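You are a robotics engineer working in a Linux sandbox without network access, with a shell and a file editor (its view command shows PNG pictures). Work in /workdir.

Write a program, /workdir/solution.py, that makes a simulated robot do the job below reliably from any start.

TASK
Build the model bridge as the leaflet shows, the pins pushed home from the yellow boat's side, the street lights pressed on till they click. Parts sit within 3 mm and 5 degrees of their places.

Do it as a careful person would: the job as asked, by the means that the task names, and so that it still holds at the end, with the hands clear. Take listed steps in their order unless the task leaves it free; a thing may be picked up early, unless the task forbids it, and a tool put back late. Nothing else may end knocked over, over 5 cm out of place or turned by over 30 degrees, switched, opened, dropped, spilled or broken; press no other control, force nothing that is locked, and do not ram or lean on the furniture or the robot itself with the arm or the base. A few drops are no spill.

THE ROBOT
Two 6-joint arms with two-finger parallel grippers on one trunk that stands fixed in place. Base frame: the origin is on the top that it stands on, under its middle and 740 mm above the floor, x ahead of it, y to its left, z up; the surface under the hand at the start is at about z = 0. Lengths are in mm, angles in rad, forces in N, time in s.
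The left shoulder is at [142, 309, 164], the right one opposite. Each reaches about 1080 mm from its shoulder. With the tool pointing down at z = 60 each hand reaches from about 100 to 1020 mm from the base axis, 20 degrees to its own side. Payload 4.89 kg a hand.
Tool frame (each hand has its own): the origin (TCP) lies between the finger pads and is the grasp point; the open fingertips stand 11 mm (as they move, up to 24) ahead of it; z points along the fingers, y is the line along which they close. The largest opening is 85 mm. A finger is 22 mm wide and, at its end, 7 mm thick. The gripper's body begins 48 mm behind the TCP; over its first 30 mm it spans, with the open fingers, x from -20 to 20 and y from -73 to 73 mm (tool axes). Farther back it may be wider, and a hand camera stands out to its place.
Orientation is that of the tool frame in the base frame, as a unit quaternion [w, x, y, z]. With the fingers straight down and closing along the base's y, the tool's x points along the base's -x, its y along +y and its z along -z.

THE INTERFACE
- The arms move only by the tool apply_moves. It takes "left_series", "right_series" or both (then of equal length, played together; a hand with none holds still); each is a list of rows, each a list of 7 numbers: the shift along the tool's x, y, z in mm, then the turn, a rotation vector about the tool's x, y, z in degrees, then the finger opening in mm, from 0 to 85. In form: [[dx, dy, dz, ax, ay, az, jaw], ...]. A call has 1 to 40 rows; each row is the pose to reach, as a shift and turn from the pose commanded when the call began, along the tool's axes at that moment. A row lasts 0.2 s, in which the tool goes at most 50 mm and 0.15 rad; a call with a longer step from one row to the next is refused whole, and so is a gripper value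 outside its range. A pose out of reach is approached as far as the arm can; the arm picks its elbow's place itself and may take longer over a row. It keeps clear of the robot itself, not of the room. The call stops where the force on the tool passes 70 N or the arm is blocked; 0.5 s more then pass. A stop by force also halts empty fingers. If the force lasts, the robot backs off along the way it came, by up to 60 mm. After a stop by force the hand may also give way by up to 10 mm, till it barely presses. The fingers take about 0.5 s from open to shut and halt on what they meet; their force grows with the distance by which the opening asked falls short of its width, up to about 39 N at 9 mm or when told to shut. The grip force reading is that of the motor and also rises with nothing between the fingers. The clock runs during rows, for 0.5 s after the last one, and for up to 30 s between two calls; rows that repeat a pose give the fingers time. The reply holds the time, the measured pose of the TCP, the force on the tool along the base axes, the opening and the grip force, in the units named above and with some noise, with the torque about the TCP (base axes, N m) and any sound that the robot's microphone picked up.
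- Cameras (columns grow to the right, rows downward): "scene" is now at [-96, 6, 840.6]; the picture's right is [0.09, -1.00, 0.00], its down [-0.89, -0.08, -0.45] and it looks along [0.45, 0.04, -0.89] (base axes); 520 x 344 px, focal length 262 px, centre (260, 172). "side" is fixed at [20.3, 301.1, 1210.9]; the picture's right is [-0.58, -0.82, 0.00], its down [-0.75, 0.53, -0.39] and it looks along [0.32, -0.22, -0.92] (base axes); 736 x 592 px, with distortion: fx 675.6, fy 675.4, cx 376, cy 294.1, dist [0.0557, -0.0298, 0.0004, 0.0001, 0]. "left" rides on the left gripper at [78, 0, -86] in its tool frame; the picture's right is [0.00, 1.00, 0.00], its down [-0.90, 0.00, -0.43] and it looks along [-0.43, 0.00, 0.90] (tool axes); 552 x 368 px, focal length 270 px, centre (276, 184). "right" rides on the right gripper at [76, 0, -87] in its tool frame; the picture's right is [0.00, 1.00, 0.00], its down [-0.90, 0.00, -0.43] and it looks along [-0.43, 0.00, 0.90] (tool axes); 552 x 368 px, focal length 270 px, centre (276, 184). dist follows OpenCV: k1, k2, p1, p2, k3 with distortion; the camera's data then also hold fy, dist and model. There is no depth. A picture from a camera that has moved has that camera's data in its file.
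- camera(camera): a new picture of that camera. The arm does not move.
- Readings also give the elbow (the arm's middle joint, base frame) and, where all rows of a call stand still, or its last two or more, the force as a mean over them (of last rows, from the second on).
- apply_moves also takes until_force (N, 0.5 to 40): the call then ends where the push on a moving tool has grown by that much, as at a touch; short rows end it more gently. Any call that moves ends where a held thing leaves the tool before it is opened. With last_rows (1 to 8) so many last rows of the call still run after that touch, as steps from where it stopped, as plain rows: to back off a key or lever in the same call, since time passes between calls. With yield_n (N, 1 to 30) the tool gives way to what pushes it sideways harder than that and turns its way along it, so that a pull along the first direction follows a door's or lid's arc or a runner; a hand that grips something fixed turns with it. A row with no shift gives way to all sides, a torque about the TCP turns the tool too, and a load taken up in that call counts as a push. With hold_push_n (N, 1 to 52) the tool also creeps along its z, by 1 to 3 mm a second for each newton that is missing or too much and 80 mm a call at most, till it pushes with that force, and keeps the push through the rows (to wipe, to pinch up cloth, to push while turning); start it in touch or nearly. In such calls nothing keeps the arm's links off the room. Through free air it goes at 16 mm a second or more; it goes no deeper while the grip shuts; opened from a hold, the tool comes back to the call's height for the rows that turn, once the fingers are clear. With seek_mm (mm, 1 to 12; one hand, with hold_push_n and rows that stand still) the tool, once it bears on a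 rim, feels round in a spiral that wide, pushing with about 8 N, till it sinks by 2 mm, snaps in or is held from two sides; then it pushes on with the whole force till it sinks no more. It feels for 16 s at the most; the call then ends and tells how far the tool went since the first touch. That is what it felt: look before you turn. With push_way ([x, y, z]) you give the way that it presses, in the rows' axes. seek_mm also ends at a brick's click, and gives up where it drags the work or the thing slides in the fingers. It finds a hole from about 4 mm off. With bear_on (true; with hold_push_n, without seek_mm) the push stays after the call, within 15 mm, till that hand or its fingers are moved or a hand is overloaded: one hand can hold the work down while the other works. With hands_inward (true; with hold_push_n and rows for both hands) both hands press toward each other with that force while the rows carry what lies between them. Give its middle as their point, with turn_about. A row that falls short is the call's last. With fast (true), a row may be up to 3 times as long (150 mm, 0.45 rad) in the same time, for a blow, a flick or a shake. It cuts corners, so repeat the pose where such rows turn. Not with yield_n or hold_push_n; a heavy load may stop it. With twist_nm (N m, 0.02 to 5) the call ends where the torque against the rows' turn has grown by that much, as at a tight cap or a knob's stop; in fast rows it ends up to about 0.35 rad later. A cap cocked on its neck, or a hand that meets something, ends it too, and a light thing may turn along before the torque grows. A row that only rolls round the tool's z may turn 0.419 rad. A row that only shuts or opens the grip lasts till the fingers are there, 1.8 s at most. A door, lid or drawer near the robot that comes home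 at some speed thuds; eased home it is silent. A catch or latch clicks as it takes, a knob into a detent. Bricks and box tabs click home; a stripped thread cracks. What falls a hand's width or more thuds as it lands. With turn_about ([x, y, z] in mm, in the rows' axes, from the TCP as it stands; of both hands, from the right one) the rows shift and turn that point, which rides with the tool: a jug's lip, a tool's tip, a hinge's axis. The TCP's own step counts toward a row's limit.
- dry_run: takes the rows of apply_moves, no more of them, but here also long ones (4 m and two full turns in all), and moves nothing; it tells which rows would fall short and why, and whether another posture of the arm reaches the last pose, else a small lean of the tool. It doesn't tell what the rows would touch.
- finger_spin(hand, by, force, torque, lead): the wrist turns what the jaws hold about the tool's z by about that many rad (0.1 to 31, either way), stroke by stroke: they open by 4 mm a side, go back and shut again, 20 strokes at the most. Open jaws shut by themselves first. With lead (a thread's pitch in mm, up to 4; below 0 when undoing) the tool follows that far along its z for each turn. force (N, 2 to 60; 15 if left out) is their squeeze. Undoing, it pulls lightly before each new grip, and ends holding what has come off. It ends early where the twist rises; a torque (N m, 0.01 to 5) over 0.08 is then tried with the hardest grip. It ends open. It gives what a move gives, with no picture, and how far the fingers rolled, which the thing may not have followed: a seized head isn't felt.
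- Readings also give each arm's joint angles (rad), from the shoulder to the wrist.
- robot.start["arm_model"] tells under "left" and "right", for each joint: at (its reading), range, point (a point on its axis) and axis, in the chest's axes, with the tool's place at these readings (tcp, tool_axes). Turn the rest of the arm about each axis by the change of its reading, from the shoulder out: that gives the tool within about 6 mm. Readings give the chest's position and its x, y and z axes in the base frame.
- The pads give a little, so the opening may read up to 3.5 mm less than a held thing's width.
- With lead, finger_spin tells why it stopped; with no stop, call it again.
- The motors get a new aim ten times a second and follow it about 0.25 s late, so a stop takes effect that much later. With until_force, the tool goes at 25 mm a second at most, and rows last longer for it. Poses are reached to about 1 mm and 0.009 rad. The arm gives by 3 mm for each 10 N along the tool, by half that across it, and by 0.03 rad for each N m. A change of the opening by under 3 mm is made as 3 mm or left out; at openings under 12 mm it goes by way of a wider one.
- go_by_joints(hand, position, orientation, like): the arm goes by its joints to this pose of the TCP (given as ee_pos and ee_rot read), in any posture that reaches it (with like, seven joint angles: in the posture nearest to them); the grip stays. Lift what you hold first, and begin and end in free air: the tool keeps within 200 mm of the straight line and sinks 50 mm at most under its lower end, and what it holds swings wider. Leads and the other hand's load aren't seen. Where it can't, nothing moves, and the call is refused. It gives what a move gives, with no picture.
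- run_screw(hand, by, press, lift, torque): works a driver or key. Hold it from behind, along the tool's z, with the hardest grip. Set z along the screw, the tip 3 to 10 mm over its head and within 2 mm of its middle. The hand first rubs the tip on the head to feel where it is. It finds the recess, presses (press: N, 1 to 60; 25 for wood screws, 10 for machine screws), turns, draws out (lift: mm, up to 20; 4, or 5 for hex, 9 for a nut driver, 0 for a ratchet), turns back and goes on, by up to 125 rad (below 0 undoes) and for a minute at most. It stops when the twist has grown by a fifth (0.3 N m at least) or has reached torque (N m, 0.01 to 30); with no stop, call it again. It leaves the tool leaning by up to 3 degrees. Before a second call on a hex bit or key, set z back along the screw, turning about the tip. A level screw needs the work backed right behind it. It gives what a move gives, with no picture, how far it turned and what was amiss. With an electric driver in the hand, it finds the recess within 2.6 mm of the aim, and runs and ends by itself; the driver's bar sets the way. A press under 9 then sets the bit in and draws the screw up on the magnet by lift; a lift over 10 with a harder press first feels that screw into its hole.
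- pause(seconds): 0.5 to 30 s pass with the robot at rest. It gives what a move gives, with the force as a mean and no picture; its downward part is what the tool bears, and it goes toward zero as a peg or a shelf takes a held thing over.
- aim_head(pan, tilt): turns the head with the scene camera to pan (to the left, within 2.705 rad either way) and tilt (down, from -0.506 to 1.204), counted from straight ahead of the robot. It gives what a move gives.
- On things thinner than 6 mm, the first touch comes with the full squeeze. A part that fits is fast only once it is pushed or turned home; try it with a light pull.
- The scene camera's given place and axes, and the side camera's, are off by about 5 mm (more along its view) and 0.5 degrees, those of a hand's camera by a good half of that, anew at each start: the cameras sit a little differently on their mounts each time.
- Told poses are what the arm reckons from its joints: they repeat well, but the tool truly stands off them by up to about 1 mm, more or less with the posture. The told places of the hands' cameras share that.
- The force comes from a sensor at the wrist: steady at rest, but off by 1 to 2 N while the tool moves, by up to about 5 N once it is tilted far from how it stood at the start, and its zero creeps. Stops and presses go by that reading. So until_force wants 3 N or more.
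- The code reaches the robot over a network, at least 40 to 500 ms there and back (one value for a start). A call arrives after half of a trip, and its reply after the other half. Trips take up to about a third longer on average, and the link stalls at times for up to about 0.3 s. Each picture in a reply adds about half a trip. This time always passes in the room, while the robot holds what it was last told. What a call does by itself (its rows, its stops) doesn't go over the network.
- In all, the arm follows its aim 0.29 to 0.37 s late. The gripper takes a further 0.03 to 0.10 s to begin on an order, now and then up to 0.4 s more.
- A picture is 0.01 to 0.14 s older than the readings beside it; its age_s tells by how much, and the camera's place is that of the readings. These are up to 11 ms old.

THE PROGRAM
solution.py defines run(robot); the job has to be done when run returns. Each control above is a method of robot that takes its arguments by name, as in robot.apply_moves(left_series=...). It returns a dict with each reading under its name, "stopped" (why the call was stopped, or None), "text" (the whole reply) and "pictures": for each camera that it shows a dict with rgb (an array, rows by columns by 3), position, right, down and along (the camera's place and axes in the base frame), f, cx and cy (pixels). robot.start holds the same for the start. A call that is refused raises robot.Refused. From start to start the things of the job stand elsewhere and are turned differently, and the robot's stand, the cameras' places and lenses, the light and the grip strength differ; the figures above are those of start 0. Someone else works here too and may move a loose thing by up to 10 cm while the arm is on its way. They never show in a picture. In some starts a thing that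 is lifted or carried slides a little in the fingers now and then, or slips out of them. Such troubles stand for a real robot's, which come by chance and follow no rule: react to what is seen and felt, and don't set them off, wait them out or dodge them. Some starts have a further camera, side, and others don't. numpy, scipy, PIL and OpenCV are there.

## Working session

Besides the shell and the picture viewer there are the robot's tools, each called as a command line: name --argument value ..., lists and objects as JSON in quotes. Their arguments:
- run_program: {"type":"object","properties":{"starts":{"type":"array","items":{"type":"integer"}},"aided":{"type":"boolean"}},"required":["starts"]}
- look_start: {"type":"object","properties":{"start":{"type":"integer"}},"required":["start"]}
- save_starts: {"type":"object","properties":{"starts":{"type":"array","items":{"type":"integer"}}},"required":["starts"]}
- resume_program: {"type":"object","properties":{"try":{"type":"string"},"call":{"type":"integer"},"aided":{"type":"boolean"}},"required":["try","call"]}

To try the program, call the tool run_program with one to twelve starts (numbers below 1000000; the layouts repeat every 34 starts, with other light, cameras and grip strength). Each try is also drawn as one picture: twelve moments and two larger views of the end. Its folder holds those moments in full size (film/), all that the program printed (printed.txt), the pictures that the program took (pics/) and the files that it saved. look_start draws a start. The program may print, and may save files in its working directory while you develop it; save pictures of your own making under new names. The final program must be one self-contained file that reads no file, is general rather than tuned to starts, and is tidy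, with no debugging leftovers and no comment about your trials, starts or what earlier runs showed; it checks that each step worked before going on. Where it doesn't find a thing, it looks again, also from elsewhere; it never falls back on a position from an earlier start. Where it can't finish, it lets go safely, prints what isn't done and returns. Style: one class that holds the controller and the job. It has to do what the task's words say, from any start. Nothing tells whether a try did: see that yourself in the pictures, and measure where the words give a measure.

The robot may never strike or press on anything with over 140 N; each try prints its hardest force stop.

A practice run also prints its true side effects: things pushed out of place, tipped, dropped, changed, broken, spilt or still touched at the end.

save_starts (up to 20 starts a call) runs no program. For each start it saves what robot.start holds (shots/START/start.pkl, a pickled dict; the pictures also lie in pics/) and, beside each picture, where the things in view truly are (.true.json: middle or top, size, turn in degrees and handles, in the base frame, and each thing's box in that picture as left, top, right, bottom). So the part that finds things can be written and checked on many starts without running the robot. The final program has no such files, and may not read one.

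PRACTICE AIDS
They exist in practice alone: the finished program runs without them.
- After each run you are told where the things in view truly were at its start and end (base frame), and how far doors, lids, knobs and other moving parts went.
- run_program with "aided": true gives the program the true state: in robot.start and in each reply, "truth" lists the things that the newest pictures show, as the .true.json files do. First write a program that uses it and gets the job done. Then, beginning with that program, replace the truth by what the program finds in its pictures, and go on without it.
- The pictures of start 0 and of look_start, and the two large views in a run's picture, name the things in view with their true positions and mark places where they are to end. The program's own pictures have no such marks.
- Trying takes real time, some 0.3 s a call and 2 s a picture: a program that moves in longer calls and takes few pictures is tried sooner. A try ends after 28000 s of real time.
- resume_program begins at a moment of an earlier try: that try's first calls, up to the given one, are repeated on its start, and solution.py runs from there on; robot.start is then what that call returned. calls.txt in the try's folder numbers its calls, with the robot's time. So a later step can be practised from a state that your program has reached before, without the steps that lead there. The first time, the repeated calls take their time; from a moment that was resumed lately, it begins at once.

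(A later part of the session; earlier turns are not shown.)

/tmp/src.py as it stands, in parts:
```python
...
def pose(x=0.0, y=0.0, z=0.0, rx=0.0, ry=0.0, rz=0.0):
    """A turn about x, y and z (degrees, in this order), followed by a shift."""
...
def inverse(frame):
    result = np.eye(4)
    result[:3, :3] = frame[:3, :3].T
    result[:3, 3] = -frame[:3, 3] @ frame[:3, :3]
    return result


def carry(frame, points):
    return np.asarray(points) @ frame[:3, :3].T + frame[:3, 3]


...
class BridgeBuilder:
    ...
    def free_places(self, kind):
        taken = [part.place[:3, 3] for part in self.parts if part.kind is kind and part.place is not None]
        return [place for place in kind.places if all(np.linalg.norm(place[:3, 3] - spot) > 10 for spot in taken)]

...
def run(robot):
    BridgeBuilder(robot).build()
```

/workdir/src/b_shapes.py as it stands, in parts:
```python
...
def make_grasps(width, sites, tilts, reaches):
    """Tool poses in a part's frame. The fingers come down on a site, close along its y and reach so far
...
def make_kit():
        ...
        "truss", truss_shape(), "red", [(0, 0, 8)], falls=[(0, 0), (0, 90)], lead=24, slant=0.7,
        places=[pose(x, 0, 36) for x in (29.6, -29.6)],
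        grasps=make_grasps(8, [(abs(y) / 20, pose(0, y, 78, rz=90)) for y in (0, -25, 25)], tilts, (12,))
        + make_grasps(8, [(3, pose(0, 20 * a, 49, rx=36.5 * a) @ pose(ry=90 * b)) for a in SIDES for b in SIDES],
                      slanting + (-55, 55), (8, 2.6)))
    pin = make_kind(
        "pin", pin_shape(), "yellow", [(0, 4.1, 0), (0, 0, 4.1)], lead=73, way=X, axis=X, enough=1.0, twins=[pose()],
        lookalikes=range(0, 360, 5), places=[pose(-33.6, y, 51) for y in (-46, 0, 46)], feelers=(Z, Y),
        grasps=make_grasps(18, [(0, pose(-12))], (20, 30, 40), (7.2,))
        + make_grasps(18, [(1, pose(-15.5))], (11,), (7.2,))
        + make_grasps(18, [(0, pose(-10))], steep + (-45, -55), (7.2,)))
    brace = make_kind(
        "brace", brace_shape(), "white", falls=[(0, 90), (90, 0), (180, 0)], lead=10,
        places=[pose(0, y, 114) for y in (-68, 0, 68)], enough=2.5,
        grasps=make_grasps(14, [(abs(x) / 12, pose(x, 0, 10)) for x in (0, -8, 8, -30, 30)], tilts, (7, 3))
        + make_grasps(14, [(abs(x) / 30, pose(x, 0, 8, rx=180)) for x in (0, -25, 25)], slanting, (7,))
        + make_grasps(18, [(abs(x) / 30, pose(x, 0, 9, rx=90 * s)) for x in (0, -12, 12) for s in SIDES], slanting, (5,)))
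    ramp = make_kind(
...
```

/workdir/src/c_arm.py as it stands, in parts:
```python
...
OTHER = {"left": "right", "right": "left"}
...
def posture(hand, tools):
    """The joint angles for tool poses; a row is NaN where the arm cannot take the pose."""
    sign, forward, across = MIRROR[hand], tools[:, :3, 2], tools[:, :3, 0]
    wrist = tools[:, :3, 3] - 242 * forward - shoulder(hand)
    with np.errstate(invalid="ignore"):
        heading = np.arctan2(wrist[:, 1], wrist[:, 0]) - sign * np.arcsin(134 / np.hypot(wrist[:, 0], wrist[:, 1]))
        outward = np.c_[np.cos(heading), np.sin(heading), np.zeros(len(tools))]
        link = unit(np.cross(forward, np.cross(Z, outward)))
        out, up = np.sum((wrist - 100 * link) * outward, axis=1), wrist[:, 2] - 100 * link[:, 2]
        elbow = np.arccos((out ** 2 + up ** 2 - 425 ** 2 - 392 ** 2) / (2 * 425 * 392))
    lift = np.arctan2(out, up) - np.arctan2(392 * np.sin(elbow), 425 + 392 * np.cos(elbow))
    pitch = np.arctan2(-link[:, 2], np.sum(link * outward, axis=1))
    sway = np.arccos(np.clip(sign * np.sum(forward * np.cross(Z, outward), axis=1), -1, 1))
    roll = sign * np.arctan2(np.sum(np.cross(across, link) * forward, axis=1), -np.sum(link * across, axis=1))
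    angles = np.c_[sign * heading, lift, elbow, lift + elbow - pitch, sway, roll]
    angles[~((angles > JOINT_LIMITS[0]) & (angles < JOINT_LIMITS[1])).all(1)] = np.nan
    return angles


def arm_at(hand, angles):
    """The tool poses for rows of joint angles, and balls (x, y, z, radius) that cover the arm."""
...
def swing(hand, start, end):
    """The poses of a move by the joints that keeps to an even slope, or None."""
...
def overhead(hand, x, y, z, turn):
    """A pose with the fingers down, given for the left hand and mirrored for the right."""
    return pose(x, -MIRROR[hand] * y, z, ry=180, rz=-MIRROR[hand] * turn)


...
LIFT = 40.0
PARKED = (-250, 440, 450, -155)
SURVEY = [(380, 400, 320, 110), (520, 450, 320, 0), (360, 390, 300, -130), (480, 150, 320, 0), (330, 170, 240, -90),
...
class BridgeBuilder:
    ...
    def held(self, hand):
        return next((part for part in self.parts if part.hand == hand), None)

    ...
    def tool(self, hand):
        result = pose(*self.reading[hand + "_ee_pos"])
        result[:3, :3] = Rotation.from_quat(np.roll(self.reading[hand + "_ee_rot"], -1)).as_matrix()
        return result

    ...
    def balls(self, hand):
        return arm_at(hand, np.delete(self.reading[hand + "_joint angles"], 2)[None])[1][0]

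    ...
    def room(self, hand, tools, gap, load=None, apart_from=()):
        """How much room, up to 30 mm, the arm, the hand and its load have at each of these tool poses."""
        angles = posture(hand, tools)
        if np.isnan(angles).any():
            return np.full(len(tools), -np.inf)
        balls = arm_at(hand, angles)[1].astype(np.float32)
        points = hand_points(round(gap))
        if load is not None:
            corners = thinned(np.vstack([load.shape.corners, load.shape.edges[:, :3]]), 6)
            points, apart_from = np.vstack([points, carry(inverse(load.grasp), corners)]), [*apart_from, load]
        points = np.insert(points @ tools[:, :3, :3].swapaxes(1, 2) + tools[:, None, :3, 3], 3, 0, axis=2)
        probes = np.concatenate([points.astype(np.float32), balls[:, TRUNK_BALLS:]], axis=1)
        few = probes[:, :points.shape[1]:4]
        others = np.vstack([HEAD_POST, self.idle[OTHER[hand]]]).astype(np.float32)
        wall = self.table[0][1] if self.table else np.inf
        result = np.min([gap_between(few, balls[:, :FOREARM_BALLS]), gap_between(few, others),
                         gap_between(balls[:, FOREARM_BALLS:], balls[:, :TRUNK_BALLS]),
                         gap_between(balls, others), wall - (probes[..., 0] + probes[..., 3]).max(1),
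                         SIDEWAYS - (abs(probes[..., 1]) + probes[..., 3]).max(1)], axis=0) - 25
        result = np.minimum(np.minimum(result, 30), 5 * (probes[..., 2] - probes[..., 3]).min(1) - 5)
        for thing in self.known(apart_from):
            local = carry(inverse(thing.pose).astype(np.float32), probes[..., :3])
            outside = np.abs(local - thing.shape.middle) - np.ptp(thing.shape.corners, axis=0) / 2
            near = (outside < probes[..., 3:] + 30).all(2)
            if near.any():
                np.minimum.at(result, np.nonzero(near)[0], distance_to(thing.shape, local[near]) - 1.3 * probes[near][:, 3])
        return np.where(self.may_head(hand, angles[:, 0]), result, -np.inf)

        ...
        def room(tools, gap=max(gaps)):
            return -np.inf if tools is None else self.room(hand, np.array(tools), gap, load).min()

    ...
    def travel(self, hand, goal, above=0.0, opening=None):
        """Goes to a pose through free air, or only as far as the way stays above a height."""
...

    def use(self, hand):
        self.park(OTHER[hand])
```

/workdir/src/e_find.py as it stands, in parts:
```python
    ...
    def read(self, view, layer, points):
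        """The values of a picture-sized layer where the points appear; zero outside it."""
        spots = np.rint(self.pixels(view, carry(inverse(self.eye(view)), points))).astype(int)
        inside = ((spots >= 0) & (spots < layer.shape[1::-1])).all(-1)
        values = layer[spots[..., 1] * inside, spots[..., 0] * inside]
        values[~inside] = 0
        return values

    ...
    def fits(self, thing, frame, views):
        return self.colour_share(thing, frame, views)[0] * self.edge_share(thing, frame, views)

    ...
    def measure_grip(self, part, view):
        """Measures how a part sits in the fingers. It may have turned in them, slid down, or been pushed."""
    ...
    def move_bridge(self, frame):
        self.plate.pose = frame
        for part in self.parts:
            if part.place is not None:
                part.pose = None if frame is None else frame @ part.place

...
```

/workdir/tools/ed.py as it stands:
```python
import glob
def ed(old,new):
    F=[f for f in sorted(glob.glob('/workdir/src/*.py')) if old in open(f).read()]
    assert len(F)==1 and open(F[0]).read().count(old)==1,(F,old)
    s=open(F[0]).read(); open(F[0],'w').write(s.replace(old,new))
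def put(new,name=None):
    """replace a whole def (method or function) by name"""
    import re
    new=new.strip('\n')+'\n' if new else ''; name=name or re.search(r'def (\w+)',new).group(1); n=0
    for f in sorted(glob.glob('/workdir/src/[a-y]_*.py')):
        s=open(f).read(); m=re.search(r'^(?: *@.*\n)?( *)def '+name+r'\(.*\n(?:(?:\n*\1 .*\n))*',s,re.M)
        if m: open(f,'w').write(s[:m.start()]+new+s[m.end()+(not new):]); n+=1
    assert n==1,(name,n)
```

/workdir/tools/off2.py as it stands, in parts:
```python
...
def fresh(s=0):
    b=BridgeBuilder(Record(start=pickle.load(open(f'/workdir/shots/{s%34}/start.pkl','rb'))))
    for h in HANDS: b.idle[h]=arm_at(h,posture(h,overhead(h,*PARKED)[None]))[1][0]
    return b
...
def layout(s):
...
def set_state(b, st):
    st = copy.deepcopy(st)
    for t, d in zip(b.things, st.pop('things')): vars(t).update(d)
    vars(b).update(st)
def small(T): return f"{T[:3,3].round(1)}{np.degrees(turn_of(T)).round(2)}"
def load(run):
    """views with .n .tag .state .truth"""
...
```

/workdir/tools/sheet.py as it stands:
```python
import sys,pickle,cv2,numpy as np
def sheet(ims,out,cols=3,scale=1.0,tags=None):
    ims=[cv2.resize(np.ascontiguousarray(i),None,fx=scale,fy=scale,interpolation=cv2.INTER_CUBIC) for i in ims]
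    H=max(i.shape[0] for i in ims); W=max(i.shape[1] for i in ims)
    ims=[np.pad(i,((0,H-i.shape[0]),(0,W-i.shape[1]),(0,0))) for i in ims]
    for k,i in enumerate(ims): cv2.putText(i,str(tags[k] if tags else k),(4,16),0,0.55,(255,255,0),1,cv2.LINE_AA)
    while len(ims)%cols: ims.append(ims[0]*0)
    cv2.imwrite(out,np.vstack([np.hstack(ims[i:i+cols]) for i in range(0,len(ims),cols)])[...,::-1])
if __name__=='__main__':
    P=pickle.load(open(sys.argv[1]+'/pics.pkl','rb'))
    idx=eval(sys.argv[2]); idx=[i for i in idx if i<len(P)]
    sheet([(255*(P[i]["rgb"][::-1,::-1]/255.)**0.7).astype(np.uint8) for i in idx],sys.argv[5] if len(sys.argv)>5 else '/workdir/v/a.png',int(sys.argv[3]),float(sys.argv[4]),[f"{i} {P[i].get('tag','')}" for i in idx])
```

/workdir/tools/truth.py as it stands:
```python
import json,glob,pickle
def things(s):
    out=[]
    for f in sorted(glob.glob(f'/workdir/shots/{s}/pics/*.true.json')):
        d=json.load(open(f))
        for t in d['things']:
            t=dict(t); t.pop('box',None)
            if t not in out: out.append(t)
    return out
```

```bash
                              opening=take[1], release=leave[1], room=min(take[0], leave[0]), place=None, lodged=False)
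        return best

    def plan_fitting(self, parts):
        """A transfer that fits one of these parts, or None. One that is partly in is finished first."""
        kind, plate = parts[0].kind, self.plate.pose
        begun = [part for part in parts if self.lodged(part)][:1]
        places = [self.lodged(begun[0]).place] if begun else self.free_places(kind)
        job = self.plan(begun or parts, plate @ places, plate @ [way_in(kind, place)[0] for place in places])
        if job:
            job.place, job.lodged = places[0] if begun else inverse(plate) @ job.goal, bool(begun)
        return job

    def free_spots(self, part):
        """A few spots on the table, in easy reach, with the most space for setting a part down."""
        spots = lattice((130, 620), np.add(self.table[1], (110, -110)), 20, 5).reshape(-1, 3)
        space = np.min([distance_to(thing.shape, carry(inverse(thing.pose), spots)) for thing in self.known([part])]
                       + [np.linalg.norm((spots - shoulder(hand))[:, :2], axis=1) - 200 for hand in HANDS]
                       + [np.linalg.norm(spots, axis=1) - 140], axis=0)
        merit = np.minimum(space, part.shape.radius + 55) - 0.03 * np.linalg.norm(spots - part.pose[:3, 3], axis=1)
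        for _ in range(3):
            spot = spots[merit.argmax()]
            merit[np.linalg.norm(spots - spot, axis=1) < 120] = -np.inf
            yield pose(*spot[:2])

    def resting_places(self, part, rest):
        outline = thinned(np.vstack([part.shape.corners, part.shape.edges[:, :3], part.shape.skin[:, :3]]), 8)
        frames = [spot @ pose(rz=turn) @ rest for spot in self.free_spots(part)
                  for turn in range(0, 360 // len(part.kind.twins) if rest[2, 2] > 0.9 else 360, 45)]
        return [frame for frame in frames if all(
            distance_to(thing.shape, carry(inverse(thing.pose) @ frame, outline)).min() > 10 for thing in self.known([part]))]

    def plan_detour(self, part, rest, plan_onward):
        """A transfer of a part to a free spot, chosen so that the job after it is easy; or None."""
        start, onward = part.pose, []
        places = self.resting_places(part, rest)
        if self.plan([part], places) is None:
            return None
        for part.pose in places:
            job = plan_onward()
            onward += [(job.cost, part.pose)] if job else []
        part.pose = start
        for slack in (1.5, np.inf):
            job = self.plan([part], [frame for cost, frame in onward if cost < min(cost for cost, _ in onward) + slack])
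            if job:
                return job
        return None

    def plan_step(self, part):
        """A transfer that fits a part or stands it on a free spot, or None."""
        return self.plan_fitting([part]) or self.plan([part], self.resting_places(part, part.kind.upright))

    def plan_clearing(self, part):
        """A transfer that takes away a loose part which is in the way of another, or None."""
        others = sorted((other for other in self.loose() if other is not part),
                        key=lambda other: -np.linalg.norm((other.pose - part.pose)[:3, 3]))
        poses = [other.pose for other in others]
        plans = [lambda: self.plan_fitting([part])]
        plans += [lambda rest=rest: self.plan([part], self.resting_places(part, rest))
                  for rest in [part.kind.upright] + part.kind.falls]
        for other in others:
            other.pose = None
        wanted, in_the_way = next((plan for plan in plans if plan()), None), []
        for other, other.pose in zip(others, poses):
            if wanted and not wanted():
                other.pose = None
                in_the_way.append(other)
        for other, other.pose in zip(others, poses):
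            pass
        for other in in_the_way:
            onward = wanted if len(in_the_way) == 1 else lambda: Record(cost=0)
            job = self.plan_detour(other, other.kind.upright, onward)
            if job:
                return job
        return None

    def next_job(self, parts):
        """A transfer that fits one of these parts, or else one that makes this possible; or None."""
        job = self.plan_fitting(parts)
        if job is None or job.room < 2 and not job.lodged:
            detours = [self.plan_detour(part, part.kind.upright, lambda: self.plan_fitting([part])) for part in parts]
            job = min((detour for detour in detours if detour and (job is None or detour.room > 3)),
                      key=lambda detour: detour.cost, default=job)
        for part in parts:
            for fall in part.kind.falls if part.pose[2, 2] < 0.9 else ():
                job = job or self.plan_detour(part, fall, lambda: self.plan_step(part))
        for part in parts:
            job = job or self.plan_clearing(part)
        return job

    # -------------------------------------------------------------------------------------- skills

    def pick(self, job):
        """Takes hold of a part; tells whether all was still as it had been planned for."""
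        hand, part = job.hand, job.part
        self.use(hand)
        for above in (150, 0):
            self.travel(hand, part.pose @ job.grasp @ pose(z=-HOVER), above, job.opening)
            view = self.look(hand)
            before, round_part = part.pose, part.kind.axis is Z and part.pose[2, 2] > 0.9
            part.pose = self.refine(part, before, [view], (*ON_TABLE[:5], 0 if round_part else 0.2))
            gone = self.gone([view])
            if gone or np.linalg.norm((part.pose - before)[:3, 3]) > 5:
                self.find_again([part, *gone])
                return False
        tool = part.pose @ job.grasp
        self.settle(hand, tool @ pose(z=-HOVER + 10))
        if not self.slide(hand, tool, step=5.0, until_force=7):
            raise RuntimeError(f"the fingers met something on their way to the {part.kind.name}")
        self.settle(hand, tool)
        tool = self.tool(hand)
        self.set_jaw(hand, 0)
        if not -3.6 < self.gap(hand) - job.width < 2.5:
            raise RuntimeError(f"the fingers did not get hold of the {part.kind.name}")
        off_middle = (inverse(tool) @ part.pose @ job.grasp)[1, 3]
        part.hand, part.width, part.grasp = hand, job.width, inverse(part.pose) @ tool @ pose(y=off_middle)
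        return True

    def feel_in(self, hand, goal, way):
        """Moves gently to a goal until the tool is there or stuck. Only a downward move goes on against some
        resistance, as the plate would slide away from another."""
        def short():
            return (goal - self.tool(hand))[:3, 3] @ way

        for _ in range(5):
            self.slide(hand, pose(*1.5 * way) @ goal, step=3.0, until_force=4 if way[2] < -0.5 else 3)
            stuck = short()
            if stuck < 1 or way[2] > -0.5:
                break
            self.shift(hand, 2.5 * way, step=1.5, rest=1)
            if stuck - short() < 1:
                break

    def press_on(self, hand):
        """Presses a held part down until it clicks."""
        for force in (28, 42):
            if not self.held(hand).clicked:
                self.send(hand, [self.aim[hand]] * 8, hold_push_n=force, push_way=(-self.aim[hand][2, :3]).tolist())

    def let_go(self, hand, opening):
        """Eases off any push, opens the fingers and draws them back."""
        push = self.force(hand)[2]
        if push > 4:
            self.shift(hand, Z * push * (0.15 + 0.15 * self.aim[hand][2, 2] ** 2))
        part = self.held(hand)
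        if part:
            part.hand, part.pose = None, self.tool(hand) @ inverse(part.grasp)
        self.set_jaw(hand, opening)
        self.slide(hand, self.tool(hand) @ pose(z=-HOVER - 15), step=15.0, rest=2)

    def measure(self, job):
        """Looks at a held part and at the bridge; gives the plate's pose and how far the part is off its place."""
        view = self.look(job.hand)
        self.measure_grip(job.part, view)
        bridge, middle = self.measure_bridge([view]), job.part.shape.middle
        return bridge, carry(inverse(bridge) @ self.pose_in(view, job.part), middle) - carry(job.place, middle)

    def bring(self, job):
        """Carries a held part to where it enters its place."""
        hand, part = job.hand, job.part
        self.travel(hand, self.plate.pose @ way_in(part.kind, job.place)[0] @ part.grasp)
        bridge, offset = self.measure(job)
        for side in (1, -1, 1, -1):
            tools = bridge @ way_in(part.kind, job.place, side) @ part.grasp
            if len(tools) == 1 or np.linalg.norm(offset[:2]) < 2.5:
                return bridge, offset
            if self.room(hand, tools, job.width, apart_from=[part]).min() < -2:
                break
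            self.settle(hand, tools[0])
            all(self.slide(hand, tool, step=3.0, until_force=4) for tool in tools[1:])
            bridge, offset = self.measure(job)
        raise RuntimeError(f"the {part.kind.name} did not go between the trusses")

    def seat(self, job):
        """Feels a held part into its place and lets it go."""
        hand, part, kind, place = job.hand, job.part, job.part.kind, job.place
        entry = kind.slant * unit(place[:3, 3] * (1, 1, 0)) / kind.lead - kind.way

        def tool_at(short, aside=0 * Z):
            return bridge @ pose(*entry * short + aside) @ place @ part.grasp

        bridge, offset = self.measure(job) if job.lodged else self.bring(job)
        deepest, tries = np.inf, 0
        while (short := -offset @ kind.way) > max(kind.enough, min(0.8 * tries, 2.2)):
            way, stuck = bridge[:3, :3] @ kind.way, short > deepest - 3
            tries += stuck
            cramped = self.room(hand, line(tool_at(short), tool_at(0), 15), job.width, apart_from=[part]).min() < -1.5
            if cramped or tries == len(FEELERS):
                self.shift(hand, -way * max(0, kind.lead + 12 - short), step=8.0)
                raise RuntimeError(f"the {kind.name} " + ("slid in the fingers" if cramped else "did not go in"))
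            aside = FEELERS[tries] @ kind.feelers
            if stuck:
                self.shift(hand, way * (0.3 * np.clip(self.force(hand) @ way, -30, 0) - 4), step=4.0)
            self.settle(hand, tool_at(min(short + 4 * stuck, kind.lead + 4), aside))
            deepest = min(deepest, short, kind.lead - 7 * (way[2] > -0.5))
            self.feel_in(hand, tool_at(58 if short > 62 else 0, aside), way)
            bridge, offset = self.measure(job)
        if kind.name == "street light":
            self.press_on(hand)
        self.let_go(hand, job.release)
        if kind.name == "street light" and not part.clicked:
            raise RuntimeError("the street light did not click")
        part.place = place

    def set_down(self, job):
        hand, part = job.hand, job.part
        self.travel(hand, pose(z=25) @ job.goal @ part.grasp)
        planned = part.grasp
        self.measure_grip(part, self.look(hand))
        if self.room(hand, (job.goal @ part.grasp)[None], job.width, apart_from=[part])[0] < -8:
            part.grasp = planned
        self.settle(hand, pose(z=10) @ job.goal @ part.grasp)
        self.feel_in(hand, job.goal @ part.grasp, -Z)
        self.let_go(hand, job.release)
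        part.pose = pose(*(part.pose - job.goal)[:2, 3]) @ job.goal

    def sits_right(self, part, views):
        """Whether the pictures show a part in its place."""
        frame = self.refine(part, part.pose, views, (1, 1, 0.2, 0.006, 0.006, 0.01), [(5, 3, 2)])
        error = carry(frame, part.shape.middle) - carry(part.pose, part.shape.middle)
        return np.linalg.norm(error) < 2.5 and self.edge_share(part, frame, views) > 0.45

    def inspect(self, parts, views):
        """Checks fitted parts, in doubt from several sides. One that is out of place counts as loose again."""
        self.move_bridge(self.plate.pose)
        self.follow_bridge(views)
        doubtful = [part for part in parts if not self.sits_right(part, views)]
        for part in doubtful:
            part.fallen = True
        if doubtful:
            self.find_again(doubtful)

    def take_stock(self):
        """Counts loose parts as fitted that were found to be in their places."""
        for part in self.loose():
            fit = self.lodged(part)
            if fit and fit.distance < 2.5 and fit.short < 1.8 and fit.turn < 4:
                if part.clicked or part.kind.name != "street light":
                    part.place, part.pose = fit.place, self.plate.pose @ fit.place
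            elif fit is None:
                part.clicked = False

    # ------------------------------------------------------------------------------------- the job

    def get_ready(self):
        for hand in HANDS:
            self.shift(hand, max(0, 360 - self.tool(hand)[2, 3]) * Z)
            self.idle[hand] = self.balls(hand)
        views = self.survey()
        for hand in HANDS:
            self.learn_wood([view for view in views if view.hand == hand])
        self.find_table(views)
        self.plate.pose = self.search(self.plate, views)[1]
        self.calibrate(views)
        self.locate(views)
        if self.missing():
            self.look_everywhere(views)

    def carry_out(self, job):
        if not self.pick(job):
            return
        if not job.lodged:
            self.shift(job.hand, LIFT * Z, step=12.0)
        if job.place is None:
            self.set_down(job)
        else:
            self.seat(job)
            self.inspect([job.part], [self.look(job.hand)])

    def recover(self, job):
        """After a setback, leaves the hand empty and clear and the part at a known place."""
        hand, part = job.hand, job.part
        part.failed.append((hand, self.tool(hand)))
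        for drop, rest in itertools.product((0, 4, 12, 30), [part.kind.upright] + part.kind.falls):
            with suppress(RuntimeError):
                back = part.hand and self.plan([part], self.resting_places(part, pose(z=drop) @ rest))
                if back:
                    self.set_down(back)
                    break
        else:
            with suppress(RuntimeError):
                self.let_go(hand, job.opening)
        if part.place is None and part.pose is not None:
            part.fallen = True
            self.find_again([part])

    def work_on(self, kind):
        """Takes one step toward fitting the parts of a kind."""
        parts = [part for part in self.loose() if part.kind is kind]
        fallen = [part for part in parts if part.fallen]
        job = fallen and self.next_job(fallen) or len(parts) > len(fallen) and self.next_job(parts)
        if not job:
            for part in parts:
                part.pose = None
            self.look_everywhere()
            raise RuntimeError(f"no {kind.name} was found that can be fitted")
        try:
            self.carry_out(job)
        except RuntimeError as setback:
            print(f"Setback: {setback}.")
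            self.setbacks += 1
            self.recover(job)

    def check_bridge(self):
        """Looks the whole bridge over. The pins lock the piers, the deck and the trusses, and so vouch for them."""
        views = [view for y in (-110, 110) for view in self.look_round(carry(self.plate.pose, (-20, y, 20)), 2)]
        self.inspect([part for part in self.parts if part.kind.name not in ("pier", "deck", "truss")], views)

    def unfinished(self):
        return [kind for kind in self.kit if self.free_places(kind)]

    def build(self):
        self.get_ready()
        for _ in range(70):
            if self.setbacks > 14 or not self.unfinished():
                break
            try:
                if self.plate.pose is None:
                    self.look_everywhere()
                    raise RuntimeError("the base plate was lost from sight")
                self.work_on(self.unfinished()[0])
                self.take_stock()
                if not self.unfinished():
                    self.check_bridge()
                    self.take_stock()
            except RuntimeError as setback:
                print(f"Setback: {setback}.")
                self.setbacks += 4
        for hand in HANDS:
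            with suppress(RuntimeError):
                self.park(hand)
        left = [f"{len(self.free_places(kind))} x {kind.name}" for kind in self.unfinished()]
        print("Not fitted: " + ", ".join(left) + "." if left else "The bridge is built.")


def run(robot):
    BridgeBuilder(robot).build()
E
cat > /tmp/e.py <<'E'
import sys; sys.path.insert(0,'/workdir/tools')
from ed import *
ed('''        self.table = None
''','''        self.table = None
        self.setbacks = 0
''')
ed('''        for part in self.loose():
            fit = self.lodged(part)''','''        for part in self.loose() if self.plate.pose is not None else ():
            fit = self.lodged(part)''')
ed('''r = super().feel_in(hand, *a, **k); s.say('  feel short', round(r, 1), 'F', s.force(hand)); return r''',
'''super().feel_in(hand, *a, **k); s.say('  feel short', round((a[0] - s.tool(hand))[:3, 3] @ a[1], 1), 'F', s.force(hand))''')
ed('''    def measure_bridge(s, *a, **k):
        before = s.plate.pose
        r = super().measure_bridge(*a, **k)
        s.say('  bridge', small(inverse(before) @ r))
        return r
''','''    def follow_bridge(s, *a, **k):
        before = s.plate.pose
        r = super().follow_bridge(*a, **k)
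        if r is None or np.abs(r - before).max() > 1: s.say('  bridge', r is not None and small(inverse(before) @ r))
        return r
    def measure(s, job):
        r = super().measure(job); s.say('  offset', r[1]); return r
''')
ed('''        if STOP_AFTER and s.jobs_ > STOP_AFTER: raise KeyboardInterrupt''','''        if STOP_AFTER and s.jobs_ > STOP_AFTER or s.setbacks > 5 or s.jobs_ > 34: raise KeyboardInterrupt''')
E
python /tmp/e.py
cat > tools/t_plan.py <<'E'
exec(open('tools/off2.py').read())
def pretend(b,h,T):
    b.aim[h]=T; b.reading[h+'_joint angles']=np.insert(posture(h,T[None])[0],2,0)
def play(b,s,verbose=False,drop=None):
    out=[]; t0=time.time(); last=None; n=0
    for h in HANDS: pretend(b,h,overhead(h,*PARKED))
    for kind in b.kit:
        while True:
            parts=[x for x in b.known() if x.kind is kind and x.place is None]
            if not parts: break
            if drop: drop(b,kind,parts,out)
            n+=1
            j=b.next_job([p for p in parts if p.fallen] or parts) if n<45 else None
            if j is None: p=([p for p in parts if p.fallen] or parts)[0]; out.append(f'NOPLAN {kind.name} {p.pose[:2,3].round()}'); p.place=b.free_places(kind)[0]; p.pose=b.plate.pose@p.place; continue
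            h=j.hand; S=j.part.pose@j.grasp; E=j.goal@j.grasp; note='p'
            try:
                if last and last!=h: b.route(last,overhead(last,*PARKED),None); pretend(b,last,overhead(last,*PARKED))
                last=h; note='a'
                b.reading[h+'_finger_gap']=j.opening; b.route(h,S@pose(z=-HOVER),j.opening)
                pretend(b,h,pose(z=LIFT)@S); j.part.hand=h; j.part.grasp=j.grasp; b.reading[h+'_finger_gap']=j.width; note='c'
                b.route(h,b.plate.pose@way_in(kind,j.place)[0]@j.grasp if j.place is not None else pose(z=25)@E,None); note='' if j.place is not None else f'DETOUR{E[:2,3].round()}up{j.goal[2,2]:.0f}'
            except RuntimeError: note='NOROUTE'+note
            lean=np.degrees(np.arccos(min(1,-S[2,2])))
            if note or j.room<2 or lean>50 or verbose: out.append(f'{j.part.kind.name[-5:]} {h[0]} {S[:2,3].round()} l{lean:.0f} r{j.room:.1f} {note}')
            j.part.hand=None; j.part.pose=j.goal; j.part.place=j.place; pretend(b,h,E@pose(z=-60))
    print(s,len(b.known())-4,f'{time.time()-t0:.0f}s',' | '.join(out).replace('. ',' ').replace('.]',']').replace('[ ','['),flush=True)
if __name__=='__main__' and len(sys.argv)>1:
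    for s in eval(sys.argv[1]): play(layout(s),s,len(sys.argv)>2)
E
(OMP_NUM_THREADS=1 python tools/t_plan.py 'range(0,34,2)' > /tmp/p0.txt 2>&1 & OMP_NUM_THREADS=1 python tools/t_plan.py 'range(1,34,2)' > /tmp/p1.txt 2>&1; wait; sort -n /tmp/p0.txt /tmp/p1.txt)
```

```text
Still running in the background as job /tmp/bash_jobs.1000/6036b13da5ac (pid 3946).
```

```bash
sleep 60; sort -n /tmp/p0.txt /tmp/p1.txt; ps aux | grep t_plan | head -3
```

```text
0 16 69s NOPLAN pier [172 295] | NOPLAN pier [357 526] | NOPLAN deck [453  53] | NOPLAN truss [495 338] | NOPLAN truss [447 340] | NOPLAN pin [178 -127] | NOPLAN pin [396 -267] | NOPLAN pin [311 -430] | NOPLAN brace [135 -220] | NOPLAN brace [496 -334] | NOPLAN brace [619 -453] | NOPLAN ramp [450 -166] | NOPLAN ramp [625 -274] | NOPLAN street light [357 345] | NOPLAN street light [294 319] | NOPLAN street light [448 -461]
1 16 70s NOPLAN pier [234 607] | NOPLAN pier [202 438] | NOPLAN deck [478 159] | NOPLAN truss [470 426] | NOPLAN truss [422 426] | NOPLAN pin [569 -180] | NOPLAN pin [361 -391] | NOPLAN pin [514 -352] | NOPLAN brace [442 -157] | NOPLAN brace [191 -187] | NOPLAN brace [421 -209] | NOPLAN ramp [437 -80] | NOPLAN ramp [528 -76] | NOPLAN street light [344 428] | NOPLAN street light [417 -319] | NOPLAN street light [357 -322]
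2 16 70s NOPLAN pier [83 114] | NOPLAN pier [590 284] | NOPLAN deck [444 -13] | NOPLAN truss [479 319] | NOPLAN truss [431 328] | NOPLAN pin [501 -461] | NOPLAN pin [204 -466] | NOPLAN pin [ 89 -233] | NOPLAN brace [597 -377] | NOPLAN brace [439 -349] | NOPLAN brace [251 -551] | NOPLAN ramp [461 -219] | NOPLAN ramp [581 -298] | NOPLAN street light [288 245] | NOPLAN street light [240 292] | NOPLAN street light [415 -430]
3 16 81s NOPLAN pier [620 444] | NOPLAN pier [228 459] | NOPLAN deck [469 167] | NOPLAN truss [475 436] | NOPLAN truss [427 432] | NOPLAN pin [178 -178] | NOPLAN pin [500 -378] | NOPLAN pin [387 -367] | NOPLAN brace [130 -118] | NOPLAN brace [382 -229] | NOPLAN brace [608 -138] | NOPLAN ramp [475 -15] | NOPLAN ramp [536 -242] | NOPLAN street light [352 472] | NOPLAN street light [298 544] | NOPLAN street light [461 -244]
4 16 80s NOPLAN pier [395 404] | NOPLAN pier [172 574] | NOPLAN deck [462 158] | NOPLAN truss [511 477] | NOPLAN truss [463 483] | NOPLAN pin [358 -342] | NOPLAN pin [122  -9] | NOPLAN pin [572 -364] | NOPLAN brace [206 -199] | NOPLAN brace [506 -174] | NOPLAN brace [455 -411] | NOPLAN ramp [451 -106] | NOPLAN ramp [539 113] | NOPLAN street light [396 567] | NOPLAN street light [248 406] | NOPLAN street light [439 -250]
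5 16 76s NOPLAN pier [271 235] | NOPLAN pier [407 323] | NOPLAN deck [493  24] | NOPLAN truss [513 287] | NOPLAN truss [465 285] | NOPLAN pin [447 -359] | NOPLAN pin [264 -530] | NOPLAN pin [201 -309] | NOPLAN brace [583 -304] | NOPLAN brace [557 -562] | NOPLAN brace [664 -321] | NOPLAN ramp [449 -219] | NOPLAN ramp [533 -156] | NOPLAN street light [227 364] | NOPLAN street light [311 367] | NOPLAN street light [416 -493]
6 16 75s NOPLAN pier [115 259] | NOPLAN pier [249 447] | NOPLAN deck [456 153] | NOPLAN truss [474 443] | NOPLAN truss [426 445] | NOPLAN pin [115 -109] | NOPLAN pin [446 -218] | NOPLAN pin [141 -170] | NOPLAN brace [535  13] | NOPLAN brace [669 -284] | NOPLAN brace [551 -248] | NOPLAN ramp [438 -40] | NOPLAN ramp [511 -114] | NOPLAN street light [161 499] | NOPLAN street light [337 575] | NOPLAN street light [342 -359]
7 16 80s NOPLAN pier [641 441] | NOPLAN pier [186 454] | NOPLAN deck [444 144] | NOPLAN truss [500 486] | NOPLAN truss [453 495] | NOPLAN pin [513 -54] | NOPLAN pin [448 -222] | NOPLAN pin [170 -307] | NOPLAN brace [518 148] | NOPLAN brace [169 -173] | NOPLAN brace [387 -239] | NOPLAN ramp [436 -78] | NOPLAN ramp [605 -219] | NOPLAN street light [296 544] | NOPLAN street light [252 430] | NOPLAN street light [372 -330]
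8 16 75s NOPLAN pier [229 447] | NOPLAN pier [147  67] | NOPLAN deck [511 224] | NOPLAN truss [490 485] | NOPLAN truss [442 488] | NOPLAN pin [507 -176] | NOPLAN pin [232 -329] | NOPLAN pin [488 -419] | NOPLAN brace [549 -245] | NOPLAN brace [182 -235] | NOPLAN brace [143 -76] | NOPLAN ramp [493  40] | NOPLAN ramp [649 -158] | NOPLAN street light [177 540] | NOPLAN street light [371 487] | NOPLAN street light [372 -343]
9 16 73s NOPLAN pier [295 360] | NOPLAN pier [422 464] | NOPLAN deck [473 111] | NOPLAN truss [550 368] | NOPLAN truss [502 368] | NOPLAN pin [161 -63] | NOPLAN pin [498 -481] | NOPLAN pin [201 -355] | NOPLAN brace [163 -199] | NOPLAN brace [614 -266] | NOPLAN brace [667 -343] | NOPLAN ramp [452 -191] | NOPLAN ramp [535 -155] | NOPLAN street light [421 303] | NOPLAN street light [441 384] | NOPLAN street light [405 -296]
10 16 74s NOPLAN pier [587 289] | NOPLAN pier [284 296] | NOPLAN deck [474  92] | NOPLAN truss [498 352] | NOPLAN truss [450 349] | NOPLAN pin [109 -130] | NOPLAN pin [251 -431] | NOPLAN pin [528 -301] | NOPLAN brace [481 -363] | NOPLAN brace [441 -314] | NOPLAN brace [338 -470] | NOPLAN ramp [449 -105] | NOPLAN ramp [540 -159] | NOPLAN street light [206 466] | NOPLAN street light [262 417] | NOPLAN street light [401 -372]
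11 16 69s NOPLAN pier [217 426] | NOPLAN pier [204 515] | NOPLAN deck [504 153] | NOPLAN truss [530 471] | NOPLAN truss [484 482] | NOPLAN pin [438 -334] | NOPLAN pin [464 -45] | NOPLAN pin [290 -280] | NOPLAN brace [433 -164] | NOPLAN brace [257 -383] | NOPLAN brace [ 79 -132] | NOPLAN ramp [591 -187] | NOPLAN ramp [529 -30] | NOPLAN street light [370 568] | NOPLAN street light [346 419] | NOPLAN street light [389 -282]
12 16 73s NOPLAN pier [233 357] | NOPLAN pier [182 510] | NOPLAN deck [459  79] | NOPLAN truss [533 425] | NOPLAN truss [485 425] | NOPLAN pin [603 -379] | NOPLAN pin [195 -253] | NOPLAN pin [454 -429] | NOPLAN brace [645 -267] | NOPLAN brace [574 -206] | NOPLAN brace [181 -83] | NOPLAN ramp [482 -109] | NOPLAN ramp [454 -246] | NOPLAN street light [403 380] | NOPLAN street light [279 460] | NOPLAN street light [375 -285]
13 16 64s NOPLAN pier [186 368] | NOPLAN pier [397 393] | NOPLAN deck [474 -76] | NOPLAN truss [497 233] | NOPLAN truss [449 232] | NOPLAN pin [151 -513] | NOPLAN pin [143 -261] | NOPLAN pin [614 -346] | NOPLAN brace [409 -599] | NOPLAN brace [438 -410] | NOPLAN brace [498 -458] | NOPLAN ramp [499 -289] | NOPLAN ramp [619 -481] | NOPLAN street light [285 315] | NOPLAN street light [239 244] | NOPLAN street light [398 -506]
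14 16 63s NOPLAN pier [488 141] | NOPLAN pier [183 536] | NOPLAN deck [167 -54] | NOPLAN truss [478 402] | NOPLAN truss [431 392] | NOPLAN pin [155 -233] | NOPLAN pin [288 -346] | NOPLAN pin [416 -544] | NOPLAN brace [467 -227] | NOPLAN brace [229 -375] | NOPLAN brace [589 -296] | NOPLAN ramp [467 -102] | NOPLAN ramp [564 -390] | NOPLAN street light [208 460] | NOPLAN street light [266 381] | NOPLAN street light [394 -367]
15 16 75s NOPLAN pier [111 173] | NOPLAN pier [371 509] | NOPLAN deck [472  42] | NOPLAN truss [510 344] | NOPLAN truss [463 349] | NOPLAN pin [556 -362] | NOPLAN pin [172 -362] | NOPLAN pin [583 -440] | NOPLAN brace [653 -290] | NOPLAN brace [162 -57] | NOPLAN brace [411 -299] | NOPLAN ramp [451 -146] | NOPLAN ramp [539 -141] | NOPLAN street light [354 357] | NOPLAN street light [278 399] | NOPLAN street light [290 -420]
agent     3975  0.0  0.0   4320  2640 ?        S    02:27   0:00 grep t_plan
```

```bash
cd /workdir; pkill -f t_plan; sed -i 's/PARKED = (-250, 440, 450, -155)/PARKED = (-260, 410, 450, -150)/' src/c_arm.py; python - <<'E'
import sys; sys.path.insert(0,'/workdir/tools')
from ed import *
ed('angles = np.c_[sign * heading, lift,','angles = np.c_[np.angle(np.exp(1j * sign * heading)), lift,')
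E
cat > tools/plan_all.sh <<'E'
cd /workdir; export OMP_NUM_THREADS=1
timeout 500 python tools/t_plan.py 'range(0,34,2)' > /tmp/p0.txt 2>&1 &
timeout 500 python tools/t_plan.py 'range(1,34,2)' > /tmp/p1.txt 2>&1; wait; sort -n /tmp/p0.txt /tmp/p1.txt | cut -c1-260
E
timeout 100 python tools/t_plan.py '[0]' v
```

```text
0 16 53s pier l [357 526] l0 r12.0  | pier r [172 295] l0 r12.0  | deck l [453  53] l0 r10.0  | truss l [447 340] l0 r17.0  | truss l [495 338] l0 r21.2  | pin r [193 -137] l7 r3.7  | pin r [391 -250] l7 r3.7  | pin l [298 -417] l7 r3.7  | brace r [496 -334] l0 r10.0  | brace l [135 -220] l0 r10.0  | brace r [619 -453] l0 r10.0  | ramp r [453 -154] l0 r4.0  | ramp r [617 -273] l15 r4.0  | light l [297 310] l35 r2.7  | light l [364 338] l35 r2.7  | light r [455 -455] l35 r2.7 
```

```bash
cd /workdir; export OMP_NUM_THREADS=1; python -m cProfile -s cumtime tools/t_plan.py '[0]' | head -24 | cut -c1-140; cat > /tmp/a.py <<'E'
exec(open('tools/off2.py').read())
b=layout(0)
for p in b.parts[:5]: p.place=b.free_places(p.kind)[0]
b.move_bridge(b.plate.pose)
for p in b.parts[5:]: p.pose=None
k=b.kit[3]
for x in (-10,-12,-14,-15.5):
    print(x,[(t,[round(float(b.room('left',(b.plate.pose@k.places[2]@g.frame)[None],18)[0]),1) for g in make_grasps(18,[(0,pose(x))],(t,),(7.2,))]) for t in (11,15,20,25,30,40)])
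E
python /tmp/a.py
```

```text
0 16 62s 
         20814878 function calls (20800231 primitive calls) in 63.515 seconds

   Ordered by: cumulative time

   ncalls  tottime  percall  cumtime  percall filename:lineno(function)
    381/1    0.007    0.000   63.524   63.524 {built-in method builtins.exec}
        1    0.001    0.001   63.524   63.524 t_plan.py:1(<module>)
        1    0.003    0.003   62.327   62.327 t_plan.py:4(play)
     6663   16.295    0.002   55.397    0.008 src.py:622(room)
       41    0.090    0.002   47.096    1.149 src.py:662(route)
     4549    0.043    0.000   41.132    0.009 src.py:667(room)
   997655   15.442    0.000   15.442    0.000 {method 'reduce' of 'numpy.ufunc' objects}
       16    0.000    0.000   15.195    0.950 src.py:1344(next_job)
       16    0.001    0.000   15.195    0.950 src.py:1271(plan_fitting)
       16    0.078    0.005   15.149    0.947 src.py:1228(plan)
    12448    0.091    0.000   14.954    0.001 src.py:1252(room)
     1248    0.036    0.000   14.858    0.012 src.py:1217(hand_room)
   138415    0.087    0.000   12.661    0.000 {method 'all' of 'numpy.ndarray' objects}
   148437    0.054    0.000   12.596    0.000 _methods.py:66(_all)
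     8734    1.528    0.000    7.436    0.001 src.py:463(arm_at)
      602    0.025    0.000    6.492    0.011 src.py:670(rise)
   177743    6.061    0.000    6.089    0.000 src.py:48(carry)
     2250    0.175    0.000    5.354    0.002 src.py:493(swing)
-10 [(11, [-1.8, -1.8]), (15, [-1.8, -1.8]), (20, [-1.6, -1.6]), (25, [-1.2, -1.2]), (30, [-0.5, -0.5]), (40, [1.5, 1.5])]
-12 [(11, [0.2, 0.2]), (15, [0.2, 0.2]), (20, [0.4, 0.4]), (25, [0.8, 0.8]), (30, [1.5, 1.5]), (40, [3.5, 3.5])]
-14 [(11, [2.2, 2.2]), (15, [2.2, 2.2]), (20, [2.4, 2.4]), (25, [2.8, 2.8]), (30, [3.5, 3.5]), (40, [5.5, 5.5])]
-15.5 [(11, [3.7, 3.7]), (15, [3.7, 3.7]), (20, [3.9, 3.9]), (25, [4.3, 4.3]), (30, [5.0, 5.0]), (40, [7.0, 7.0])]
```

```bash
cd /workdir; export OMP_NUM_THREADS=1; python - <<'E'
import sys; sys.path.insert(0,'/workdir/tools')
from ed import *
ed('''make_grasps(18, [(0, pose(-12))], (20, 30, 40), (7.2,))
        + make_grasps(18, [(1, pose(-15.5))], (11,), (7.2,))''','''make_grasps(18, [(0, pose(-15))], (20, 30, 40), (7.2,))
        + make_grasps(18, [(1, pose(-15))], (11,), (7.2,))''')
E
cat > /tmp/a.py <<'E'
exec(open('tools/off2.py').read())
b=layout(0)
for P in (PARKED,(-260,410,450,-90),(-260,410,450,-200),(-260,410,450,-250),(-240,410,450,-60)):
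  T=overhead('left',*P); b.idle['right']=arm_at('right',posture('right',overhead('right',*P)[None]))[1][0]
  print(P,np.degrees(posture('left',T[None])))
  for g in ((400,300,250,0),(330,0,250,90),(330,-100,250,-90),(330,-100,450,-90)):
    s=swing('left',T,overhead('left',*g)); print(b.room('left',s,85).round().astype(int))
E
python /tmp/a.py
```

```text
(-260, 410, 450, -150) [[153.47 -24.33  93.29  68.96  90.     3.47]]
[30 30 30 30 30 30 30 30 23  9 -2 14 11 26 30 30 30 30 30 30 30 30 30 30 30 30 30 30 30]
[ 30  30  30  30  30  30  30  30  30  30  30  30  30  29   7 -17 -36 -39 -54 -60 -53 -45 -48 -52 -33  -4  28  30  30  30  30  30  30  30  30  30  30  30  30]
[ 30  30  30  30  30  30  30  30  28  -4 -37 -55 -72 -90 -67 -45 -25   7  29  30  30  30  30  30  30  30  30  30  30]
[ 30  30  30  30  30  30  30  30   3 -31 -49 -73 -89 -55 -48 -17  19  30  30  30  30  30  30  30  30  30  30]
(-260, 410, 450, -90) [[153.47 -24.33  93.29  68.96  90.    63.47]]
[ 30  30  30  30  30  30  30  30  24  16  -2 -11   4  30  30  30  30  30  30  30  30  30  30  30  30  30  30  30  30]
[ 30  30  30  30  30  30  30  30  30  30  18  -9 -44 -53 -60 -47 -46 -18  18  30  30  30  30  30  30  30  30  30  30]
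[ 30  30  30  30  30  30  30  30  30  18  -8 -39 -72 -90 -67 -41 -15   7  29  30  30  30  30  30  30  30  30  30  30]
[ 30  30  30  30  30  30  30  30  19 -13 -38 -73 -89 -55 -32  -5  20  30  30  30  30  30  30  30  30  30  30]
(-260, 410, 450, -200) [[153.47 -24.33  93.29  68.96  90.   -46.53]]
[30 30 30 30 30 30 30 30 30 30 14  0 -1  8 30 30 30 30 30 30 30 30 30 30 30 30 30 30 30 30 30 30]
[ 30  30  30  30  30  30  30  30  30  30  30  30  30  30  30  30  29  10  -9 -28 -40 -48 -56 -60 -55 -44 -31 -42 -41 -30 -15   3  27  30  30  30  30  30  30  30  30  30  30  30  30  30  30]
[ 30  30  30  30  30  30  30  30  28  -4 -35 -51 -72 -90 -67 -43 -23   7  29  30  30  30  30  30  30  30  30  30  30]
[ 30  30  30  30  30  30  30  30  -1 -37 -51 -73 -89 -58 -53 -20  16  30  30  30  30  30  30  30  30  30  30]
(-260, 410, 450, -250) [[153.47 -24.33  93.29  68.96  90.   -96.53]]
[30 30 30 30 30 30 30 30 30 30 30 24 11  6 14  3  4 16 30 30 30 30 30 30 30 30 30 30 30 30 30 30 30 30 30 30 30 30 30 30]
[ 30  30  30  30  30  30  30  30  30  30  30  30  30  30  30  30  30  30  27  16   7   3 -15 -37 -50 -52 -59 -60 -53 -50 -30 -13 -17 -13 -12   0  13  27  30  30  30  30  30  30  30  30  30  30  30
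  30  30  30  30  30]
[ 30  30  30  30  30  30  30  30  25   6 -11 -35 -68 -93 -68 -45 -21   5  27  30  30  30  30  30  30  30  30  30  30]
[ 30  30  30  30  30  30  30  30  30  17 -12 -41 -75 -87 -53 -32  -9  19  30  30  30  30  30  30  30  30  30  30]
(-240, 410, 450, -60) [[151.58 -27.11  94.66  67.55  90.    91.58]]
[30 30 30 30 30 30 30 30 25  3 -2  8 30 30 30 30 30 30 30 30 30 30 30 30 30 30 30 30]
[ 30  30  30  30  30  30  30  30  24 -13 -46 -50 -50 -45 -35  -3  30  30  30  30  30  30  30  30  30  30  30]
[ 30  30  30  30  30  30  30  30  24  -7 -37 -58 -90 -74 -47 -19   4  27  30  30  30  30  30  30  30  30  30  30]
[ 30  30  30  30  30  30  30  30   9 -24 -52 -69 -77 -50 -25   2  25  30  30  30  30  30  30  30  30  30  30]
```

```bash
cd /workdir; export OMP_NUM_THREADS=1; python - <<'E'
import sys; sys.path.insert(0,'/workdir/tools')
from ed import *
ed('PARKED = (-260, 410, 450, -150)','FOLDED = (325, 280, 400, 0)\nPARKED = (-240, 425, 400, -155)')
put('''
    def is_parked(self, hand):
        return np.linalg.norm((overhead(hand, *PARKED) - self.tool(hand))[:3, 3]) < 30

    def park(self, hand):
        """Swings an arm out of the way. It goes round by the inside, which keeps its shoulder off the table."""
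        if not self.is_parked(hand):
            self.travel(hand, overhead(hand, *FOLDED))
            self.travel(hand, overhead(hand, *PARKED))
            self.idle[hand] = self.balls(hand)
''','park')
put('''
    def use(self, hand):
        self.park(OTHER[hand])
        if self.is_parked(hand):
            self.travel(hand, overhead(hand, *FOLDED))
''')
ed('''            near = (outside < probes[..., 3:] + 30).all(2)
''','''            near = np.maximum(np.maximum(outside[..., 0], outside[..., 1]), outside[..., 2]) < 1.3 * probes[..., 3] + 30
''')
E
sed -i 's/pretend(b,h,overhead(h,\*PARKED))/pretend(b,h,overhead(h,*FOLDED))/; s/overhead(last,\*PARKED)/overhead(last,*FOLDED)/g' tools/t_plan.py
python - <<'E'
exec(open('tools/off2.py').read())
b=layout(0); print(b.room('left',swing('left',overhead('left',*FOLDED),overhead('left',*PARKED)),85))
E
bash tools/plan_all.sh
```

```text
[30. 30. 30. 30. 30. 30. 30. 30. 30. 30. 30. 30. 30. 30. 30. 30. 30. 30. 30. 30. 30. 30. 30. 30. 30.]
0 16 13s 
1 16 39s pin r [368 -386] l4 r3.4 DETOUR[609 -238]up1 | brace r [448 -157] l15 r1.7 
2 16 20s pin r [219 -480] l16 r8.2 DETOUR[599 -519]up1
3 16 16s 
4 16 12s 
5 16 22s pin r [260 -529] l19 r4.0 DETOUR[330 -523]up1
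6 16 15s 
7 16 13s 
8 16 21s ramp r [618 -154] l45 r7.1 DETOUR[588 -195]up1
9 16 13s 
10 16 12s 
11 16 13s 
12 16 13s 
13 16 19s pin r [153 -513] l34 r4.3 DETOUR[281 -586]up1
14 16 12s 
15 16 22s pin l [160 -335] l36 r6.3 DETOUR[490  32]up1
16 16 12s 
17 16 40s pin r [222 -570] l16 r9.3 DETOUR[610 -539]up1 | pin l [228 -362] l11 r1.7 
18 16 10s 
19 16 13s 
20 16 21s pin r [259 -441] l16 r3.4 DETOUR[502 -525]up1
21 16 13s 
22 16 23s pin l [ 97 -305] l34 r2.5 DETOUR[521 359]up1
23 16 11s 
24 16 13s 
25 16 13s 
26 16 13s 
27 16 12s 
28 16 25s pin r [171 -296] l19 r4.0 DETOUR[330 -359]up1
29 16 13s 
30 16 13s 
31 16 11s 
32 16 14s 
33 16 14s 
```

```bash
cd /workdir; export OMP_NUM_THREADS=1; cat > /tmp/a.py <<'E'
exec(open('tools/off2.py').read())
G=pickle.load(open('/tmp/grips.pkl','rb')); b=fresh(); R={}
for v in G:
    v.image=v.image.astype(np.float32); set_state(b,v.state); p=b.held(v.hand); b.mount_error=pickle.load(open(v.run+'/me.pkl','rb'))
    g=p.grasp; b.measure_grip(p,v); F=v.tool@inverse(p.grasp)
    c=carry(F,p.shape.middle); L=[t for t in v.truth if t['name'].split()[-1]==p.kind.name.split()[-1]]
    if not L: continue
    t=min(L,key=lambda t:np.linalg.norm(t['centre']-c)); e=(t['centre']-c)@F[:3,:3]
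    if np.linalg.norm(e)>1.8 or p.kind.axis is not None: print(v.run[-7:],v.n,p.kind.name,e.round(1),small(g@inverse(p.grasp)),round(b.fits(p,F,[v]),2))
    if np.linalg.norm(e)<5: R.setdefault(p.kind.name,[]).append([*e,b.fits(p,F,[v])])
for k,x in R.items(): print(k,len(x),np.median(x,0),np.std(x,0))
E
time python /tmp/a.py; grep -n -A6 "slipped\|slid too far" runs/012_start{8,27,17}/printed.txt | grep -i "FIND\|slipped" | cut -c1-150;  grep -n "FIND" runs/012_start{8,27,17,14}/printed.txt | cut -c1-150
```

```text
runs/012_start8/printed.txt:12:Setback: the pier slipped out of the fingers.
runs/012_start8/printed.txt-14-[117 t374 c38]   FIND AGAIN [('pier', array([224.6, 448.4,   0. ])), ('pier', array([224.6, 448.4,   0. ]))]
runs/012_start27/printed.txt:52:Setback: the truss slipped out of the fingers.
runs/012_start17/printed.txt-240-[749 t1452 c72]   FIND AGAIN [('street light', array([ 331.5, -198.4,   44.4]))]
runs/012_start8/printed.txt:9:[103 t343 c37]   FIND AGAIN [('pier', array([226.6,  53.1,  64.6]))]
runs/012_start8/printed.txt:14:[117 t374 c38]   FIND AGAIN [('pier', array([224.6, 448.4,   0. ])), ('pier', array([224.6, 448.4,   0. ]))]
runs/012_start27/printed.txt:47:[200 t526 c48]   FIND AGAIN [('truss', array([483.2, 318.9, 147.6]))]
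runs/012_start17/printed.txt:11:[94 t306 c34]   FIND AGAIN [('pier', array([284.9, 271.5,   0. ])), ('pier', array([284.9, 271.5,   0. ]))]
runs/012_start17/printed.txt:228:[680 t1265 c63]   FIND AGAIN [('street light', array([ 334. , -199. ,   46.1]))]
runs/012_start17/printed.txt:240:[749 t1452 c72]   FIND AGAIN [('street light', array([ 331.5, -198.4,   44.4]))]
runs/012_start14/printed.txt:16:[122 t382 c38]   FIND AGAIN [('pier', array([183.5, 535.9,   0. ]))]
runs/012_start14/printed.txt:21:[143 t428 c39]   FIND AGAIN [('pier', array([183.4, 536.9,   0. ]))]
runs/012_start14/printed.txt:26:[164 t474 c41]   FIND AGAIN [('pier', array([183.2, 536.7,   0. ]))]
runs/012_start14/printed.txt:31:[185 t520 c42]   FIND AGAIN [('pier', array([183.8, 537. ,   0. ]))]Traceback (most recent call last):
  File "/tmp/a.py", line 4, in <module>
    v.image=v.image.astype(np.float32); set_state(b,v.state); p=b.held(v.hand); b.mount_error=pickle.load(open(v.run+'/me.pkl','rb'))
                                                                                                          ~~~~^^^^^^^^^^^^^^^^^^^^^^
FileNotFoundError: [Errno 2] No such file or directory: 'runs/012_start1/me.pkl'

real	0m0.859s
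user	0m0.765s
sys	0m0.076s
```

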